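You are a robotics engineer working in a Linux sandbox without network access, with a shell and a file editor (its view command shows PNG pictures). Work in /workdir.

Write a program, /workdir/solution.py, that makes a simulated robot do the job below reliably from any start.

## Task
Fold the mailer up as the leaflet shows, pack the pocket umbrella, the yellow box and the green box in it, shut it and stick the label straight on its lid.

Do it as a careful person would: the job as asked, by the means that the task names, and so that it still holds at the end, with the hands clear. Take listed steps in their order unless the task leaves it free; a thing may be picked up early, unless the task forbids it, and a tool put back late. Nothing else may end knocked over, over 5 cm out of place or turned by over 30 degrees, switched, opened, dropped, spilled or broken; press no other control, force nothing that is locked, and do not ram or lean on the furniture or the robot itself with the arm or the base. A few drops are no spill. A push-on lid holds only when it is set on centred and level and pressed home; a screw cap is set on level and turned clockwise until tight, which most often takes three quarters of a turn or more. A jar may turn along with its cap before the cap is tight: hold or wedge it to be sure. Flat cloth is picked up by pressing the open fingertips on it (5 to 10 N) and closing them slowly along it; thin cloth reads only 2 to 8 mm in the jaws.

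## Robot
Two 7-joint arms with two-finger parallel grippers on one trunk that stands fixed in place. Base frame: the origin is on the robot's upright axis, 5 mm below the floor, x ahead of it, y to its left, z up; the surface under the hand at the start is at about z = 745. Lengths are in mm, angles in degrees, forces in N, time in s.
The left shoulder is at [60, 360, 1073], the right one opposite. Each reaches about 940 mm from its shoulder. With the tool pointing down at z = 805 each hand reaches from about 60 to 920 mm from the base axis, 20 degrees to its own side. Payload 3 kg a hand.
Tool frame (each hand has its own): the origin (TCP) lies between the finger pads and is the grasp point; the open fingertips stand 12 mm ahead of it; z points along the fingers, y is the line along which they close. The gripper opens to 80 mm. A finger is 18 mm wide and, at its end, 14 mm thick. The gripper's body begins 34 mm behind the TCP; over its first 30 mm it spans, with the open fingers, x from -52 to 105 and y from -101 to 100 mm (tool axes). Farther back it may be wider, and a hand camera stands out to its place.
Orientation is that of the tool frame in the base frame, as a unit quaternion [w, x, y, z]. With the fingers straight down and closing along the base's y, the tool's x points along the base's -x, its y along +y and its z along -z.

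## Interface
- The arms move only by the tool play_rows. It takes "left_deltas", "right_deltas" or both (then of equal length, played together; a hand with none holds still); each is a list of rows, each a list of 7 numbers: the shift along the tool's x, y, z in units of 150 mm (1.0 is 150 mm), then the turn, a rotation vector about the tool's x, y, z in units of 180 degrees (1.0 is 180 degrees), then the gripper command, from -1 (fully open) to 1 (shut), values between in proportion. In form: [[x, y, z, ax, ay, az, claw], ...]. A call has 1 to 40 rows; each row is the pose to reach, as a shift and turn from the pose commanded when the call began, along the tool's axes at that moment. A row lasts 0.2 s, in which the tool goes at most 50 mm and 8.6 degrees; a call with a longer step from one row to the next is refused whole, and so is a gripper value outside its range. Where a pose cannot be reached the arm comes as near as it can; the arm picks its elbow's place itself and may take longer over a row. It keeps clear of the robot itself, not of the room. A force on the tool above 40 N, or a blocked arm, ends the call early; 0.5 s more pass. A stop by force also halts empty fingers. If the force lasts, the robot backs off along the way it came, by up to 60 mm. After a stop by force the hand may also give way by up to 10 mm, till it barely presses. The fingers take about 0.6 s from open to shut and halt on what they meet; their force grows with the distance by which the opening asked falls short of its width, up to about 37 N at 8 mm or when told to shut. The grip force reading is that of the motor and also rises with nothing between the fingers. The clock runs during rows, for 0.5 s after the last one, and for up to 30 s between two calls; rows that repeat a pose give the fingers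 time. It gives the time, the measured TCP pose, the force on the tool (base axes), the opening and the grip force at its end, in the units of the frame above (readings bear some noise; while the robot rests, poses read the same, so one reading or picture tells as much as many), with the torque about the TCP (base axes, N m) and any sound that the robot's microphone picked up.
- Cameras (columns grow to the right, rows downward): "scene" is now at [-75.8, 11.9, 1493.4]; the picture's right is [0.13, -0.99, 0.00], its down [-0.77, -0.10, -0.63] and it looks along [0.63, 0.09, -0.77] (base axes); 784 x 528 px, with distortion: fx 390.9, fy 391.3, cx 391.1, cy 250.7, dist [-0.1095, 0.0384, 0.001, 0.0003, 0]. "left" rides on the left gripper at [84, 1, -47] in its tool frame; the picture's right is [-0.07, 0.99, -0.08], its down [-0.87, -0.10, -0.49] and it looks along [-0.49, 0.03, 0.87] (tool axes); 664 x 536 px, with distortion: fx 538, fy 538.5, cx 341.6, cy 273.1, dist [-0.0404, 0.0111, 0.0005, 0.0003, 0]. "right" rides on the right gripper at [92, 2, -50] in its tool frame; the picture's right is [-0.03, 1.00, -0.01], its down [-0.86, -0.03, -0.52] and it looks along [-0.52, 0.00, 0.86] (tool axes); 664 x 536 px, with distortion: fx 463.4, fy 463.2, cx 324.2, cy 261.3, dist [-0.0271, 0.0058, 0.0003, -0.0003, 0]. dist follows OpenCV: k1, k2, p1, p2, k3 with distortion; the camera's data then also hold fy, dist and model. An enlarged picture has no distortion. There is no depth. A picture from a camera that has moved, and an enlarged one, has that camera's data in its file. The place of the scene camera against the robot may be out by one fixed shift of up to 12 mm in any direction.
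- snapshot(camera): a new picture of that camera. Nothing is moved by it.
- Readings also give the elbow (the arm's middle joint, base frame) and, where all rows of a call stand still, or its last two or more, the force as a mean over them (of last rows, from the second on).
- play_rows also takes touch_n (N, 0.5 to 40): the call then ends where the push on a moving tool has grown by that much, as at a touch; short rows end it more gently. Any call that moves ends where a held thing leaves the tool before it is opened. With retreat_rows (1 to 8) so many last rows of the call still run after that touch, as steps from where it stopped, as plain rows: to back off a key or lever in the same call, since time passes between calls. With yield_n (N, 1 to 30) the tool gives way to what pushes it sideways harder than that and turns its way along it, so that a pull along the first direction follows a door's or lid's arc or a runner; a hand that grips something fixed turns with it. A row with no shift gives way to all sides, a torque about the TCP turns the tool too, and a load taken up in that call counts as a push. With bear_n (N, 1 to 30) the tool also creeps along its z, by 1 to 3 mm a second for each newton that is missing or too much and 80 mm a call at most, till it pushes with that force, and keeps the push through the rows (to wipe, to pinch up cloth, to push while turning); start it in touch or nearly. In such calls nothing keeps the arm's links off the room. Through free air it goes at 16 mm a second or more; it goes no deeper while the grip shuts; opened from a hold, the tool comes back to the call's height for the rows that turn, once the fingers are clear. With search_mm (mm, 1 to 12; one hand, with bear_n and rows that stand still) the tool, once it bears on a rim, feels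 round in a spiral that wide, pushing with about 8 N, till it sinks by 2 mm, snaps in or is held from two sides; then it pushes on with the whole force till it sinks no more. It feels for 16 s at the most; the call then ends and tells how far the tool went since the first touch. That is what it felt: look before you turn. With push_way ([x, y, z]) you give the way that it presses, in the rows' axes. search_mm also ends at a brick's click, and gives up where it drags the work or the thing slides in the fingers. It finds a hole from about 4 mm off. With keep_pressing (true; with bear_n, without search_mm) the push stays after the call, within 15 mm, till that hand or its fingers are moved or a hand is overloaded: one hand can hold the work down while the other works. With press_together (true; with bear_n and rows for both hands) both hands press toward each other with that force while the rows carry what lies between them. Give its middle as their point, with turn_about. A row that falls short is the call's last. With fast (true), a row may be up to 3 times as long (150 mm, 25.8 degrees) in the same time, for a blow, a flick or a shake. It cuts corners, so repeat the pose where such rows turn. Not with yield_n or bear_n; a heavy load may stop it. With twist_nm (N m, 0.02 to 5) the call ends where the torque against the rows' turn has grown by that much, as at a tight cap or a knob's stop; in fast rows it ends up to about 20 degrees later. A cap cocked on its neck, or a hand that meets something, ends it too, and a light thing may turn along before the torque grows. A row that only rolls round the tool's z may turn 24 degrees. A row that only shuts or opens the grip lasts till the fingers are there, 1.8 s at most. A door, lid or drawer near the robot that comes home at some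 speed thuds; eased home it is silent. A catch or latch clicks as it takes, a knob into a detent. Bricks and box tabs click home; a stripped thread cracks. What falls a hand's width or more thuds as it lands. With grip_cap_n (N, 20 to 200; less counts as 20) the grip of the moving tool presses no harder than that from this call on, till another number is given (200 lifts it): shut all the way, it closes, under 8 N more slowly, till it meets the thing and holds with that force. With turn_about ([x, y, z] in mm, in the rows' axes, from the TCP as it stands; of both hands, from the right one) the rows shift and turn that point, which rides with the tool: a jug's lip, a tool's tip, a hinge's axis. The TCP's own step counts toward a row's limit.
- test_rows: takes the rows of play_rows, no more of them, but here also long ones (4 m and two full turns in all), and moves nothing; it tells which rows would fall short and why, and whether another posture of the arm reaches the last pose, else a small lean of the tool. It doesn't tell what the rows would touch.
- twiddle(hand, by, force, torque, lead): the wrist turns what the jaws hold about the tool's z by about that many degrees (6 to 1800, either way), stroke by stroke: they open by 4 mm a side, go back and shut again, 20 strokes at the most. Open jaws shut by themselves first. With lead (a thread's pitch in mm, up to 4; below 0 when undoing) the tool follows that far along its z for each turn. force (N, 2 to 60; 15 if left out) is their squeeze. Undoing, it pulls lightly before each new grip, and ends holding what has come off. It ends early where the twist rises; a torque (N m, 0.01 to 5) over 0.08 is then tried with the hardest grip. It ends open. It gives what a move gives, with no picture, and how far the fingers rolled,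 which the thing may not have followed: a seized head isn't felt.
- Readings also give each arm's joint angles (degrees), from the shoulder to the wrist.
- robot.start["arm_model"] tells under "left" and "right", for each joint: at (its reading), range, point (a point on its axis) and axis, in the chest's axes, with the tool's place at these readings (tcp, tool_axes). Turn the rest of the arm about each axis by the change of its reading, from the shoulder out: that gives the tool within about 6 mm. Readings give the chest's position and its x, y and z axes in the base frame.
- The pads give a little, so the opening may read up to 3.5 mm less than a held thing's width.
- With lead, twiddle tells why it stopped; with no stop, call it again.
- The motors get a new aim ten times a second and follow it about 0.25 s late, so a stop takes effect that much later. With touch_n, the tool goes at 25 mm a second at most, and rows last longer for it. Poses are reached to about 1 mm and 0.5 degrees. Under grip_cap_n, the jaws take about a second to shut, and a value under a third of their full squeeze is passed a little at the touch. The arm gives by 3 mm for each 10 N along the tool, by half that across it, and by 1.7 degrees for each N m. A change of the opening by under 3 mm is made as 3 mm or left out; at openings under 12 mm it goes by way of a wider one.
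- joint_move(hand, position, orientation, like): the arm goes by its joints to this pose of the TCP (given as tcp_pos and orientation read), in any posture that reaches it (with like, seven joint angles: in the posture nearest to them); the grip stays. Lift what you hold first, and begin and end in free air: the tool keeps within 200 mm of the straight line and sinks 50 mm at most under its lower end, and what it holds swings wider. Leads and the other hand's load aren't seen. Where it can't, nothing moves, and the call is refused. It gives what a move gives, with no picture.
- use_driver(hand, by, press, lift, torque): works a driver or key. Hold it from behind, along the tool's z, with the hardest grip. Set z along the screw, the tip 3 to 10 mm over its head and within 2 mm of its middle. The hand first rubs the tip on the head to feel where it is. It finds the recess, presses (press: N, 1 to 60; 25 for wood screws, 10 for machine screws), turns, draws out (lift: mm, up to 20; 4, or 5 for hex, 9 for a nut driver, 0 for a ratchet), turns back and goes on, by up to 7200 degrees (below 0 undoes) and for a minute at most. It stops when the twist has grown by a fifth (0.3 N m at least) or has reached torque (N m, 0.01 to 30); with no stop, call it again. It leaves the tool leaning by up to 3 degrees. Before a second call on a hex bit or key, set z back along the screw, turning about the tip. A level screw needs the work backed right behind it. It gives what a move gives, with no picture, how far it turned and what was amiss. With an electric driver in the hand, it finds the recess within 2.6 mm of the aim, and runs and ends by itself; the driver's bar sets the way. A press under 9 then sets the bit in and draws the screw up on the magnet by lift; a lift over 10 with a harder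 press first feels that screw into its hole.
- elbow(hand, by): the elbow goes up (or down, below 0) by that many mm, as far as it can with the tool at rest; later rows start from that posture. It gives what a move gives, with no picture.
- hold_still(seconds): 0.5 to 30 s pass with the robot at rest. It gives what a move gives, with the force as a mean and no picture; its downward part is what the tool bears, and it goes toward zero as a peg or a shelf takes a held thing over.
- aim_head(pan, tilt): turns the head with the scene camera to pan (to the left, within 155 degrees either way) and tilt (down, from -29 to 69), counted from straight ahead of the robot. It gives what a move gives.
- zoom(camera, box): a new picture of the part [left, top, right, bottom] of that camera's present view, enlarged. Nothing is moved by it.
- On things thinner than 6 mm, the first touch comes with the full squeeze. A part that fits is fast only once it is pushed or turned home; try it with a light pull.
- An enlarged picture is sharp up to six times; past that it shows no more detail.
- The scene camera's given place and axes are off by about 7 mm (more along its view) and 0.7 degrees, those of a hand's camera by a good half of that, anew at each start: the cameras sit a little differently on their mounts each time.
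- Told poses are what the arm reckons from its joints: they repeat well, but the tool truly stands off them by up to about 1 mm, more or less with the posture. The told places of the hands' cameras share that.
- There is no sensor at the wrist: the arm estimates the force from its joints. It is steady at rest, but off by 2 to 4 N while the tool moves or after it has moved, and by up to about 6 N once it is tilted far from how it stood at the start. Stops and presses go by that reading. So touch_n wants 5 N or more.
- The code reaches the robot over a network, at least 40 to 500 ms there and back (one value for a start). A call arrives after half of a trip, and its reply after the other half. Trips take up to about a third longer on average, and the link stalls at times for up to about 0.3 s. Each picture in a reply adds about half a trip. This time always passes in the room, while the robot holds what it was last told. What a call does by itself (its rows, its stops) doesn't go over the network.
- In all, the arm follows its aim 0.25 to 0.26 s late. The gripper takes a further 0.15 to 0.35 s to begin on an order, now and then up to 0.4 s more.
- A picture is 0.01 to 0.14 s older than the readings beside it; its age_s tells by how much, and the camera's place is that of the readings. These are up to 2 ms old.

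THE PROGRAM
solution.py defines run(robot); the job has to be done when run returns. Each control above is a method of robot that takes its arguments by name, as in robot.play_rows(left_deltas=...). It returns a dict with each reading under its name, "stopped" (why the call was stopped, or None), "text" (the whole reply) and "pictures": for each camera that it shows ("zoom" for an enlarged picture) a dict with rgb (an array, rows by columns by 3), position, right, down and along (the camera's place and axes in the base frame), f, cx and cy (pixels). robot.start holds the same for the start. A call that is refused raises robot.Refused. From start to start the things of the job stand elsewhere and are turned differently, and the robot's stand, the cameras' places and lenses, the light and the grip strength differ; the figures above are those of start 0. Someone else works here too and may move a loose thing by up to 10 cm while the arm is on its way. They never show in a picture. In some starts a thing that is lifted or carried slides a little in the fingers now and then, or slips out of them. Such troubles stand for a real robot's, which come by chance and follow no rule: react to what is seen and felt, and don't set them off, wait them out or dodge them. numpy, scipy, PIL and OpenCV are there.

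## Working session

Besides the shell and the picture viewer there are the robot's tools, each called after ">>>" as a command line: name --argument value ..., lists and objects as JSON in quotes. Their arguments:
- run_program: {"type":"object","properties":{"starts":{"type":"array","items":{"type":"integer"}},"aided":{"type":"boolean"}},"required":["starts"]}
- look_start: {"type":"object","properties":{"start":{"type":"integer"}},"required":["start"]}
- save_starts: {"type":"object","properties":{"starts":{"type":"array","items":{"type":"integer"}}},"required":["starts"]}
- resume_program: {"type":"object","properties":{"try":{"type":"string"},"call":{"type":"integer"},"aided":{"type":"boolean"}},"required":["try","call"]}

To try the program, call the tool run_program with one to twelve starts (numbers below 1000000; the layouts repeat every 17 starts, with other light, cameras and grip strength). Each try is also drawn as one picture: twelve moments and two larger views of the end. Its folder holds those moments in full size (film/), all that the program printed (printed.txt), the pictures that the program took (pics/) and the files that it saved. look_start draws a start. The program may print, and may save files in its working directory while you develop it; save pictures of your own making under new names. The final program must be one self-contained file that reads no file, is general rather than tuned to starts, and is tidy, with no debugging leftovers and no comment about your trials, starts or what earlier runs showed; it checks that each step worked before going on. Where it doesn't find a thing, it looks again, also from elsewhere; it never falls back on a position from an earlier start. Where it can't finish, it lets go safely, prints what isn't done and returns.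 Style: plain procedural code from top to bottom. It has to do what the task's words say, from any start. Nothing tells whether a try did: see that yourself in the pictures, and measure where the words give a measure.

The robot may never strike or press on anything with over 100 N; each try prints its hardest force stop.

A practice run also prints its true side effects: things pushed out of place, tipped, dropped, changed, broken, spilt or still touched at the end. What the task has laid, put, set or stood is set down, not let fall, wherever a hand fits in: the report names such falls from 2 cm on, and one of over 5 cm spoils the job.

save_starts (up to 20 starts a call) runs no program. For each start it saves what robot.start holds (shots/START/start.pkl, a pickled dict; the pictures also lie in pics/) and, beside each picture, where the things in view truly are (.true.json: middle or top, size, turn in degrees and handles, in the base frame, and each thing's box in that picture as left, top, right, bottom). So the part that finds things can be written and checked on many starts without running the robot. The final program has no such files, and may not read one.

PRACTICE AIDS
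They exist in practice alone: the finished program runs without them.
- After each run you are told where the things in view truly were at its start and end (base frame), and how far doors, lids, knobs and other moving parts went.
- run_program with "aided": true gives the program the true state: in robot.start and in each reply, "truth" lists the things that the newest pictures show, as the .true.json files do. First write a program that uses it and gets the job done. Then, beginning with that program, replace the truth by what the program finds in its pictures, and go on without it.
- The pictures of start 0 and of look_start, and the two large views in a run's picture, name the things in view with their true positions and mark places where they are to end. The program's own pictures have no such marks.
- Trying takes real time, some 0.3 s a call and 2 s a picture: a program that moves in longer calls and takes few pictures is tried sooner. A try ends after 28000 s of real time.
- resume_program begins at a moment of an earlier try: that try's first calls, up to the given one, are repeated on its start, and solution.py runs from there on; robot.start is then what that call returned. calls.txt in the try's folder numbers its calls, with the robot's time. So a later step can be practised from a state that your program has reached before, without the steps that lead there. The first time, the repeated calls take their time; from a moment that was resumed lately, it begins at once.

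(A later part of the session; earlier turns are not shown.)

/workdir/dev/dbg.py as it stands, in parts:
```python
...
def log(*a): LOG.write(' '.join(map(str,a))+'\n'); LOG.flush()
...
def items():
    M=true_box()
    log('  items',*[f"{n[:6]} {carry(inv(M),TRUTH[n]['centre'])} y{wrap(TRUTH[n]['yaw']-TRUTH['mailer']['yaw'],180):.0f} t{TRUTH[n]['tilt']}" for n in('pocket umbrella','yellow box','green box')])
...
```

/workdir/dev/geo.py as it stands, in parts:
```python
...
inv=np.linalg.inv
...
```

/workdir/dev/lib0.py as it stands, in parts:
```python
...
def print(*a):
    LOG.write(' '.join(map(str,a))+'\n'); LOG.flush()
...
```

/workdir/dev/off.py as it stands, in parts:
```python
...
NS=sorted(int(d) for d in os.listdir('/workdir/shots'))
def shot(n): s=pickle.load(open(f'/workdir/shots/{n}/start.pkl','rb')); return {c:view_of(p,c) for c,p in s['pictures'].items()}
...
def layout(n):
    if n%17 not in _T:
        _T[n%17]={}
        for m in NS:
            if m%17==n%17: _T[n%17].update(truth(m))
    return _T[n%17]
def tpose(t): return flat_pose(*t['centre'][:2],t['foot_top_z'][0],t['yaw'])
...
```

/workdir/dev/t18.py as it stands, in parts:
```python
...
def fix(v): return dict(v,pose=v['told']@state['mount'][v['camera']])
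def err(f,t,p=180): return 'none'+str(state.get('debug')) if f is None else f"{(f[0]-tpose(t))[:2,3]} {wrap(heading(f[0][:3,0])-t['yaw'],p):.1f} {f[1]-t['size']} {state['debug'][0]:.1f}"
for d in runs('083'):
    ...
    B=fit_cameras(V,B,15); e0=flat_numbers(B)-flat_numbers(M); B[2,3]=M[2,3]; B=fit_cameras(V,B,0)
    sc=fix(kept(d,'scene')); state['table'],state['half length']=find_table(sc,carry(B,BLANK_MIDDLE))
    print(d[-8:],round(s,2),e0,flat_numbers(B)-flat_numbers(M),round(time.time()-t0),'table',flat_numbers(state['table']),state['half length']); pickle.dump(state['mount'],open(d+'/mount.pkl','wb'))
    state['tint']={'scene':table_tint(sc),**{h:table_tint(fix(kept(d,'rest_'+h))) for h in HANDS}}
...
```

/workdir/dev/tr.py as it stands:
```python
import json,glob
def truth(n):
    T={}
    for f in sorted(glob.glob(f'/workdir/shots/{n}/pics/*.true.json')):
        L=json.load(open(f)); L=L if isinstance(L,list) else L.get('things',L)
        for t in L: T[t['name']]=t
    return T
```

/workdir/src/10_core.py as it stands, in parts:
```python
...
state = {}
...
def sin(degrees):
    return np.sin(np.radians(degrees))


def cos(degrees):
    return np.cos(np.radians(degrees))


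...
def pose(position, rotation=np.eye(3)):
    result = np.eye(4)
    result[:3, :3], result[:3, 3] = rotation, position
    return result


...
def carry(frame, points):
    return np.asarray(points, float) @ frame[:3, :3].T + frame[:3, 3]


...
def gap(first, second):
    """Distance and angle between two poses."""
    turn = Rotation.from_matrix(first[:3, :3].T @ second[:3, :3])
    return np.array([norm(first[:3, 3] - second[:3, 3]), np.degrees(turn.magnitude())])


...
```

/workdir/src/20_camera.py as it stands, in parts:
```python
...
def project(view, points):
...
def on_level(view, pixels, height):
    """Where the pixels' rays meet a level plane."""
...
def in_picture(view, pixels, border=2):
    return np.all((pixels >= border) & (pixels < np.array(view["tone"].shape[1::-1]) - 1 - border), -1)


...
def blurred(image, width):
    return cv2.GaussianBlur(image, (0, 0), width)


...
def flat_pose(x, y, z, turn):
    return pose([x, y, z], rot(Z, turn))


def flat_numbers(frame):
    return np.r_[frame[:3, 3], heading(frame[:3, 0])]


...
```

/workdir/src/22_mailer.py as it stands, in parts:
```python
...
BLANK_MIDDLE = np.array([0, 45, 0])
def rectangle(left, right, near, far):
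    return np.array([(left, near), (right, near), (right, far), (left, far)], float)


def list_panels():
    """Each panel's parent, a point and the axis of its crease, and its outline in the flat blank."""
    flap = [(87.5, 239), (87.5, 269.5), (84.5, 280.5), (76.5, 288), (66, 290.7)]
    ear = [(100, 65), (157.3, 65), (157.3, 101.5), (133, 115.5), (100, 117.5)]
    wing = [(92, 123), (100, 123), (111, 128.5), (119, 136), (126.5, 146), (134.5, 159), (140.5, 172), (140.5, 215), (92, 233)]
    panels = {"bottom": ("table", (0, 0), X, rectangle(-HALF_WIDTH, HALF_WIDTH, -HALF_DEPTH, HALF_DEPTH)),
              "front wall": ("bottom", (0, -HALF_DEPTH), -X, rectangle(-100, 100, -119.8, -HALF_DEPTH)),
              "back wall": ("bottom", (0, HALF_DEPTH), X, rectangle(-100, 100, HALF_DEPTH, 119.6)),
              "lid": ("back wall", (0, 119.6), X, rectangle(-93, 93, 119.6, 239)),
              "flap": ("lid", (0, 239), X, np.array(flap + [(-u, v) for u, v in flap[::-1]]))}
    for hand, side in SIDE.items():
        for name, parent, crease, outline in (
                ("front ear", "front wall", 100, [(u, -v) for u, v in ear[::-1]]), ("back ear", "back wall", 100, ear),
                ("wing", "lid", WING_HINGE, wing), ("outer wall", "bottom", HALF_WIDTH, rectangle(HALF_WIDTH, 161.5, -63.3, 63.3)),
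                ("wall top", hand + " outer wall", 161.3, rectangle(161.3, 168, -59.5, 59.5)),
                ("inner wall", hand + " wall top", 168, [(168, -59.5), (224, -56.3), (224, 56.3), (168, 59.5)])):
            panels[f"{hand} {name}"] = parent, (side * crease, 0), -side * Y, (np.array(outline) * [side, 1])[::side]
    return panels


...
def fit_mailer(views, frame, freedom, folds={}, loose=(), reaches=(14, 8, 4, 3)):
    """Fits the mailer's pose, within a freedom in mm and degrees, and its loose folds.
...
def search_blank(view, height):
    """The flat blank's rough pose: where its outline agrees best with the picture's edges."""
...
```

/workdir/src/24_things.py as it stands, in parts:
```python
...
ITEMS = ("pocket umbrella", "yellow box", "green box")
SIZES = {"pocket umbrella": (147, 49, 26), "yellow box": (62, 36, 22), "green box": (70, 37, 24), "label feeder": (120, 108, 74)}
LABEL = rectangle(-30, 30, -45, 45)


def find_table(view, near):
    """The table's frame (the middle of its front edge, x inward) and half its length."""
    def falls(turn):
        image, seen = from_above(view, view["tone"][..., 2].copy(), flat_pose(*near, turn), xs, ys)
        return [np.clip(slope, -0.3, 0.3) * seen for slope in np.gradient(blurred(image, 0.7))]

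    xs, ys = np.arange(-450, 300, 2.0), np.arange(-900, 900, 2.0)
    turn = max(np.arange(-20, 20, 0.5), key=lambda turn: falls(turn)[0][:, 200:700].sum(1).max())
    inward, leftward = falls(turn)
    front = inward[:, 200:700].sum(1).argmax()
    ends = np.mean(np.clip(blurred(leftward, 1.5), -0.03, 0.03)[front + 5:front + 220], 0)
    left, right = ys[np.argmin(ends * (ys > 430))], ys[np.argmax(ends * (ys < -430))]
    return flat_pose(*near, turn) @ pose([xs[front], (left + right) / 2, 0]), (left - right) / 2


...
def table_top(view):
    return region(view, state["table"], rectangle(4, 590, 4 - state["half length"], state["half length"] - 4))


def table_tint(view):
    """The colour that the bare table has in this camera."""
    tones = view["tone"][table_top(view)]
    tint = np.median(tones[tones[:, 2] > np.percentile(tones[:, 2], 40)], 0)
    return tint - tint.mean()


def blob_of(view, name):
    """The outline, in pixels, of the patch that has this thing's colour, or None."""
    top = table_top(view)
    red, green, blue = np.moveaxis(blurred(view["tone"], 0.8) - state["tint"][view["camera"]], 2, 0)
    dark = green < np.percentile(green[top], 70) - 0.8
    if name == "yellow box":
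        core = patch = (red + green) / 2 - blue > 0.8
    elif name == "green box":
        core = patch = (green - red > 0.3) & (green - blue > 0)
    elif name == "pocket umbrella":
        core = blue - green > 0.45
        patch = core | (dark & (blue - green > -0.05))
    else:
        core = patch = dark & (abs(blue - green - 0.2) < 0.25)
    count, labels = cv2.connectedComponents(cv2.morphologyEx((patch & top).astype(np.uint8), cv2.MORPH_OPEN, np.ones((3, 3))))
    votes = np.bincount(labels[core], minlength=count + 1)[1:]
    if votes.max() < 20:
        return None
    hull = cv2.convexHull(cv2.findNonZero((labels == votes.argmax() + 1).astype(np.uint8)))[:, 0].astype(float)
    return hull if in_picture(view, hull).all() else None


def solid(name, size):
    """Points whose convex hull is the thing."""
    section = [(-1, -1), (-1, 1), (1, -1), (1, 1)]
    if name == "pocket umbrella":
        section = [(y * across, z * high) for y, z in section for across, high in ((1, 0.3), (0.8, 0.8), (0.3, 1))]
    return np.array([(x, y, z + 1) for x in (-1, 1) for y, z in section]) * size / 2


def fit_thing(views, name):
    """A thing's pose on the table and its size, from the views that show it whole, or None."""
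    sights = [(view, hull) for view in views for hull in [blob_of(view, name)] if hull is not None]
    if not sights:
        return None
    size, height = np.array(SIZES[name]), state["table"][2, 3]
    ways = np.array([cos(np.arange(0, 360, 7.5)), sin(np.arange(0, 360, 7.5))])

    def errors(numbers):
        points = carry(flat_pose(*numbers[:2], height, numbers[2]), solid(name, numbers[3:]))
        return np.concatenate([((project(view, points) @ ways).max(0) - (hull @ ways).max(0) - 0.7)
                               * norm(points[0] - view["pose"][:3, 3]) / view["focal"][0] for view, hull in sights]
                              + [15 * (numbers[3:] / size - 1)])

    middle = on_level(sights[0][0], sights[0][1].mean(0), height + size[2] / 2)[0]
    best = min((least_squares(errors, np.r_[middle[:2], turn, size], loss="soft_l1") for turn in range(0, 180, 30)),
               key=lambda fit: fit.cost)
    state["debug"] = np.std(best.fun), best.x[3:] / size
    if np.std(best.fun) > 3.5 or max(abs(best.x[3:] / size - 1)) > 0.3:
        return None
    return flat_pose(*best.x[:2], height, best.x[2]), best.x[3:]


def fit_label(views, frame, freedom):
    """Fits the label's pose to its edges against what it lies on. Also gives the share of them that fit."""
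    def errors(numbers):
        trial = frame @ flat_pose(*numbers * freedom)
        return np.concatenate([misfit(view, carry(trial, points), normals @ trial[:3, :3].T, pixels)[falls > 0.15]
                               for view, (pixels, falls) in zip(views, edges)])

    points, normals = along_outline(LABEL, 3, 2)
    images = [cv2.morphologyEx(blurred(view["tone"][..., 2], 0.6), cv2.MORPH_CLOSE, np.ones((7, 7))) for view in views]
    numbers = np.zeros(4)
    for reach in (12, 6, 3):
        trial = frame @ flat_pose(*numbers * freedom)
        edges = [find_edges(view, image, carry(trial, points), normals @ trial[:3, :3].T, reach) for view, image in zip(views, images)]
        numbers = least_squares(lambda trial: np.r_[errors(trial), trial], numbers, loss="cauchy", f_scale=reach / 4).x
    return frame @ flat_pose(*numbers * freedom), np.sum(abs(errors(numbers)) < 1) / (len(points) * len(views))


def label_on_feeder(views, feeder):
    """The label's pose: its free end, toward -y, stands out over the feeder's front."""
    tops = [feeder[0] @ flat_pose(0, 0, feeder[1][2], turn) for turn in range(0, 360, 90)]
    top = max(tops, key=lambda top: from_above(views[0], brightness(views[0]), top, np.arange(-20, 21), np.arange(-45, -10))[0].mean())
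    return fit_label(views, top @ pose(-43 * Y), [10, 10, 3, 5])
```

```bash
cd /workdir; python3 - <<'E'
s=open('src/22_mailer.py').read()
s=s.replace("(224, -56.3), (224, 56.3)","(224.5, -56.3), (224.5, 56.3)").replace("157.3","157.7").replace("140.5","141").replace("290.7","291")
open('src/22_mailer.py','w').write(s)
s=open('src/24_things.py').read()
s=s.replace('(147, 49, 26)','(145, 43, 25)').replace('(120, 108, 74)','(119, 107, 73)')
s=s.replace('LABEL = rectangle(-30, 30, -45, 45)','LABEL = rectangle(-30, 30, -45, 45)\nTABLE = rectangle(4, 590, -595, 595)')
s=s.replace('''"""The table's frame (the middle of its front edge, x inward) and half its length."""''','''"""The table's frame: the middle of its front edge, x inward."""''')
s=s.replace('''    left, right = ys[np.argmin(ends * (ys > 430))], ys[np.argmax(ends * (ys < -430))]
    return flat_pose(*near, turn) @ pose([xs[front], (left + right) / 2, 0]), (left - right) / 2
''','''    return flat_pose(*near, turn) @ pose([xs[front], ys[np.argmax(ends[:300] - ends[600:]) + 300], 0])
''')
s=s.replace('rectangle(4, 590, 4 - state["half length"], state["half length"] - 4)','TABLE')
a=s.index('def blob_of'); b=s.index('def solid')
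s=s[:a]+'''def colour_of(view, name):
    """How much each pixel looks like this thing; 1 is about half way from the table's colour to the thing's."""
    red, green, blue = np.moveaxis(blurred(view["tone"], 0.8) - state["tint"][view["camera"]], 2, 0)
    if name == "yellow box":
        return ((red + green) / 2 - blue) / 0.52
    if name == "green box":
        return (green - red) / 0.29 * (green > blue - 0.05)
    return (blue - red + 0.6 * (np.percentile(green[table_top(view)], 70) - green)) / 0.5


def blob_of(view, name, level):
    """The outline, in pixels, of the patch on the table that has this thing's colour and size, or None."""
    top, size = table_top(view), SIZES[name]
    if not top.any():
        return None
    patch = cv2.morphologyEx(((colour_of(view, name) > level) & top).astype(np.uint8), cv2.MORPH_OPEN, np.ones((3, 3)))
    joined = cv2.morphologyEx(patch, cv2.MORPH_CLOSE, np.ones((5, 5)))
    blobs = []
    for contour in cv2.findContours(joined, cv2.RETR_EXTERNAL, cv2.CHAIN_APPROX_SIMPLE)[0]:
        hull = cv2.convexHull(contour)[:, 0]
        model = project(view, on_level(view, hull.mean(0), state["table"][2, 3]) + solid(name, size)).astype(np.float32)
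        ratio = (cv2.contourArea(hull) + 1) / (cv2.contourArea(cv2.convexHull(model)) + 1)
        if 0.5 < ratio < 1.8 and in_picture(view, hull).all():
            blobs.append((abs(np.log(ratio)), hull))
    return min(blobs, key=lambda blob: blob[0])[1] if blobs else None


'''+s[b:]
a=s.index('def fit_thing'); b=s.index('def fit_label')
s=s[:a]+'''def fit_solid(name, sights):
    """Fits a thing's place, turn and size to its outlines in some views."""
    size, height = np.array(SIZES[name]), state["table"][2, 3]
    ways = np.array([cos(np.arange(0, 360, 7.5)), sin(np.arange(0, 360, 7.5))])

    def errors(numbers):
        points = carry(flat_pose(*numbers[:2], height, numbers[2]), solid(name, numbers[3:]))
        return np.concatenate([((project(view, points) @ ways).max(0) - (hull @ ways).max(0) - 0.7)
                               * norm(points[0] - view["pose"][:3, 3]) / view["focal"][0] for view, hull in sights]
                              + [15 * (numbers[3:] / size - 1)])

    middle = on_level(sights[0][0], sights[0][1].mean(0), height + size[2] / 2)[0]
    return min((least_squares(errors, np.r_[middle[:2], turn, size], loss="soft_l1", max_nfev=20) for turn in range(0, 180, 45)),
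               key=lambda fit: fit.cost)


def fit_thing(views, name):
    """A thing's pose on the table and its size, from the views that show it whole, or None."""
    found = []
    for level in (1, 0.8, 1.25):
        sights = [(view, hull) for view in views for hull in [blob_of(view, name, level)] if hull is not None]
        if sights:
            fit = fit_solid(name, sights)
            found.append((max(np.std(fit.fun) / 3.5, *abs(fit.x[3:] / SIZES[name] - 1) / [0.25, 0.35, 0.45]), *fit.x))
            if min(found)[0] < 0.5:
                break
    state["debug"] = min(found) if found else None
    if not found or min(found)[0] > 1:
        return None
    _, x, y, turn, *size = min(found)
    return flat_pose(x, y, state["table"][2, 3], turn), np.array(size)


'''+s[b:]
s=s.replace("feeder[1][2], turn)","SIZES[\"label feeder\"][2] + 1.5, turn)").replace("[10, 10, 3, 5])","[10, 10, len(views) - 1, 5])")
open('src/24_things.py','w').write(s)
E
cd dev; sed -i "s/state\['table'\],state\['half length'\]=/state['table']=/; s/,state\['half length'\])/)/; s/str(state.get('debug'))/str(np.array(state.get('debug')))/" t18.py; python3 t18.py; cat > t15.py <<'E'
exec(open('off.py').read())
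t0=time.time(); R={}; bad=[]
for n in NS:
    state['mount']['scene']=np.eye(4); v=shot(n)['scene']; T=layout(n); M=tpose(T['mailer'])
    F,_,s=fit_mailer([v],search_blank(v,745),[20,20,20,1,1,5]); assert gap(F,M)[0]<45
    v['pose']=M@inv(F)@v['pose']; state['table']=find_table(v,carry(M,BLANK_MIDDLE)); state['tint']={'scene':table_tint(v)}
    R.setdefault(n%17,[]).append(flat_numbers(state['table']))
    for k in SIZES:
        f=fit_thing([v],k)
        if f is None or norm((f[0]-tpose(T[k]))[:2,3])>20: bad.append((n,k[:5],f and int(norm((f[0]-tpose(T[k]))[:2,3]))))
for k,v in R.items(): print(k,np.median(v,0),np.ptp(v,axis=0))
pickle.dump({k:flat_pose(*np.median(v,0)) for k,v in R.items()},open('tables.pkl','wb'))
print(bad,time.time()-t0)
E
python3 t15.py
```

```text
3_start0 0.82 [ 0.9 -0.4  5.6  0.1] [ 0.9 -0.4  0.   0.1] 7 table [344.2  34.3 745.   -6. ]
   pocket [ 3.3 -4. ] -0.7 [-7.7 -7.3  0. ] 0.2 | [ 3.4 -3.7] -0.5 [-5.6 -5.7 -0.4] 0.2 | [ 3.8 -2. ] -0.8 [ 0.1 -5.9 -4.9] 0.4 |
   yellow [ 1.9 -0.5] -0.7 [-1.5 -1.8 -2.6] 0.3 | [ 0.4 -0.7] -0.6 [-1.  -0.2 -0.7] 0.1 | [-0.2  0.1] -0.6 [-2.1 -0.8  1.4] 0.2 |
   green  [ 7. -0.] -0.6 [ 0.  -3.1 -3.5] 0.3 | [ 4.5 -2.1] -0.7 [-0.7 -1.4 -0.8] 0.1 | [ 3.4 -1.5] -0.8 [ 0.3 -0.5 -2.5] 0.3 |
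   label  [ 2.8 -2.9] -1.3 [-14.8  -0.4  -2. ] 0.5 | [ 2.6 -4. ] -0.9 [ -2.1 -12.1  -2.4] 0.2 | [ 0.8 -2.7] -1.1 [-15.7  -2.4   1. ] 0.5 |
   label [-0.1 -1.4 -0.5] -1.0 0.95   label [-0.6 -0.   1.4] -0.6 0.6
_start11 0.92 [ 1.5  0.6 -2.1  0.3] [1.5 0.5 0.  0.3] 6 table [228.4 152.1 741.    5.5]
   pocket [-1.1  0. ] -0.3 [-0.9 -6.9 -1.6] 0.3 | [-1.9 -1. ] -0.3 [-1.9 -6.4 -0.4] 0.2 | [0.1 0.2] -0.2 [-1.6 -6.3 -2.4] 0.3 |
   yellow noneNone | noneNone | [ 0.1 -0. ] -0.3 [-1.7 -0.5 -0.8] 0.2 |
   green  [ 5.  -0.7] 1.7 [-0.8 -1.1 -3.3] 0.3 | [ 3.2 -0.9] 0.9 [-0.5  0.  -0.6] 0.2 | [ 0.8 -0.3] 1.0 [-1.5 -1.6  3.1] 0.3 |
   label  [9.7 0.3] 0.4 [ -1.6 -10.8  -3.1] 0.2 | [ 9.4 -0.2] 0.5 [ -1.5 -10.9  -2.9] 0.1 | [6.7 0.3] 0.4 [-14.4   0.3  -0.9] 0.5 |
   label [ 4.1 -1.  -0.5] 0.3 0.8   label [ 0.5 -0.4  2.3] 0.3 0.86
3_start4 0.92 [0.7 0.1 1.8 0.1] [0.7 0.1 0.  0.1] 7 table [319.   91.8 742.   -0.5]
   pocket [-0.2 -1.9] -0.4 [-4.8 -9.  -0.1] 0.3 | [-2.7 -2.5] -0.8 [-3.4 -7.1  0.6] 0.3 | [ 0.3 -1.1] -0.7 [ 0.7 -7.8 -3.8] 0.3 |
   yellow [-0.8  1.4] -0.6 [-6.7 -2.   2.1] 0.3 | [-2.1  0.3] 0.1 [-2.9 -0.6  2.2] 0.2 | [-0.7  0.2] 0.1 [-1.1 -1.   1. ] 0.2 |
   green  [1.6 1.9] -1.4 [-0.7 -2.  -0.4] 0.3 | [0.5 0.6] -0.5 [-1.  -0.9 -0.2] 0.1 | [0.5 0.4] -0.6 [-1.3 -0.5  0.3] 0.1 |
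   label  [ 9.1 -3.8] 1.1 [ -1.7   0.3 -12.6] 0.3 | [ 3.2 -2.3] -0.4 [ -1.5 -11.   -3.1] 0.2 | [ 3.2 -2.3] -0.4 [ -1.5 -11.   -3.1] 0.2 |
   label [-2.4 -0.  -0.5] -0.6 0.8   label [-1.5  0.4  3.7] -0.4 0.8
_start44 0.88 [ 0.4 -0.2 -0.   0.7] [ 0.4 -0.1  0.   0.7] 6 table [271.5  85.2 747.   -5.5]
   pocket [ 0.5 -0.3] 0.4 [-2.9 -7.7 -1.6] 0.2 | [-1.  -1.8] 0.2 [-3.1 -5.8 -0.5] 0.2 | none[ 16.  448.8 426.6 -15.2 111.9   3.  123. ] |
   yellow [2.9 1.1] 1.4 [-2.1 -2.5 -4. ] 0.4 | [ 0.4 -0.3] 0.3 [-1.1 -1.3 -1.6] 0.3 | [ 0.7 -0.6] 0.4 [-1.3 -1.2 -1. ] 0.3 |
   green  [ 2.3 -1.8] 2.3 [-5.1 -3.1 -0.3] 0.4 | [ 1.4 -1.6] 0.6 [-1.9 -0.6 -0.2] 0.2 | [ 0.1 -0.9] 0.6 [-2.1 -1.2  1.7] 0.2 |
   label  [ 6.2 -2.5] 0.7 [ -1.7 -12.8  -2.1] 0.3 | [ 6.3 -2.8] 0.4 [ -1.6 -11.6  -2.6] 0.1 | [ 6.3 -2.8] 0.4 [ -1.6 -11.6  -2.6] 0.1 |
   label [ 1.9 -1.2 -0.5] 0.2 0.8   label [ 0.8 -0.6  0.9] 0.4 0.9
_start46 0.81 [-0.2 -0.6  4.1  0.5] [-0.2 -0.6  0.   0.5] 6 table [391.7  -4.5 749.   -2. ]
   pocket [ 2.3 -3. ] -0.6 [-9.5 -6.  -0.2] 0.4 | [-0.3 -3.6] -1.0 [-5.9 -5.9  1.8] 0.5 | [ 2.  -1.8] -0.2 [-2.5 -6.2 -2.7] 0.5 |
   yellow [1.9 0.8] -0.3 [-0.8 -1.5 -1.1] 0.3 | [ 0.6 -0.8] -0.4 [-0.5 -0.7 -0.3] 0.1 | [ 0.5 -0.8] -0.5 [-0.4 -0.5 -0.4] 0.1 |
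   green  [2.3 0. ] -0.4 [-1.2 -3.   1.1] 0.5 | [ 0.4 -0.7] -0.2 [-0.4 -2.7  1.1] 0.4 | [-0.2 -0.5] -0.1 [-0.9 -1.2  1.1] 0.3 |
   label  [4.3 1.6] -0.7 [ -3.  -14.2   0.7] 0.4 | [ 4.7 -0.2] 0.3 [ -3.4 -10.9  -1.7] 0.1 | [4.1 0.1] -0.2 [-14.7  -0.5  -1.2] 0.6 |
   label [ 0.9 -1.2 -0.5] -0.2 0.8   label [-0.9  0.   1.5] 0.1 0.96
_start64 0.85 [-0.7 -1.1  2.7  0.1] [-0.7 -1.1  0.   0.1] 6 table [480.1 -20.1 738.    0. ]
   pocket [-0.8 -1.6] 0.0 [-3.7 -6.8  2.1] 0.3 | [-2.9 -2.3] -0.1 [-3.8 -6.7  1.8] 0.2 | [ 1.2 -0.5] -0.3 [-0.8 -6.8 -3.1] 0.3 |
   yellow [2.8 1.1] 1.6 [-2.1 -4.2 -0.1] 0.5 | [0.5 0.1] -0.0 [-0.4 -2.1  0.1] 0.3 | [ 0.8 -0.3] -0.1 [-0.5 -0.8 -1.1] 0.3 |
   green  [ 4.3 -0.1] -0.2 [-1.3 -1.3 -3.5] 0.3 | [ 0.8 -1.5] 0.0 [-0.2 -1.  -0.7] 0.1 | [ 0.7 -1.3] -0.1 [-0.1 -0.1 -1.4] 0.1 |
   label  [5.6 1.5] -0.4 [-11.5  -1.   -4. ] 0.4 | [4.  0.9] 0.3 [ -3.  -11.2  -2.9] 0.1 | [4.6 0.6] 0.3 [-12.6  -0.1  -3.4] 0.4 |
   label [-0.9 -0.7 -0.5] 0.5 0.8   label [-0.2 -0.7 -0. ] 0.5 0.88
0 [343.1  32.5 745.   -6. ] [0.4 4.  0.  0. ]
1 [328.3 -50.5 741.   -6.5] [0.2 2.  0.  0. ]
2 [314.8  -3.7 747.    0.5] [2. 6. 0. 0.]
3 [326.6  -2.4 741.    6. ] [0.2 2.  0.  0. ]
4 [318.3  91.5 742.   -0.5] [0. 2. 0. 0.]
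5 [419.1 -81.5 733.    1. ] [2. 4. 0. 0.]
6 [293.3  20.  750.    7. ] [0. 0. 0. 0.]
7 [324.6  48.  746.   -1. ] [0.1 4.  0.  0. ]
8 [249.7 -20.  731.    5.5] [0.4 4.  0.  0. ]
9 [283.2 107.1 739.   -1. ] [0. 0. 0. 0.]
10 [269.3  84.6 747.   -6. ] [0.2 2.  0.  0. ]
11 [226.5 155.7 741.    5. ] [2.3 3.8 0.  0. ]
12 [390.6   0.4 749.   -2.5] [2.3 5.9 0.  0. ]
13 [483.2 -13.9 738.   -0.5] [2.6 3.1 0.  0.5]
14 [311.9 -31.  747.   -3.5] [0.1 2.  0.  0. ]
15 [386.7   6.3 732.    2.5] [0.6 1.7 0.  0.5]
16 [346.2 -36.9 737.    4.5] [2.2 3.3 0.  0.5]
[(0, 'label', None), (1, 'label', None), (5, 'label', None), (9, 'pocke', None), (11, 'yello', None), (12, 'label', None), (13, 'pocke', None), (15, 'pocke', None), (17, 'label', None), (19, 'label', None), (28, 'yello', None), (35, 'label', None), (39, 'label', None), (47, 'label', None), (49, 'label', None), (54, 'label', None), (56, 'label', None), (59, 'label', None), (62, 'yello', None), (63, 'label', None), (73, 'label', None), (1011, 'label', None)] 220.77137756347656
```

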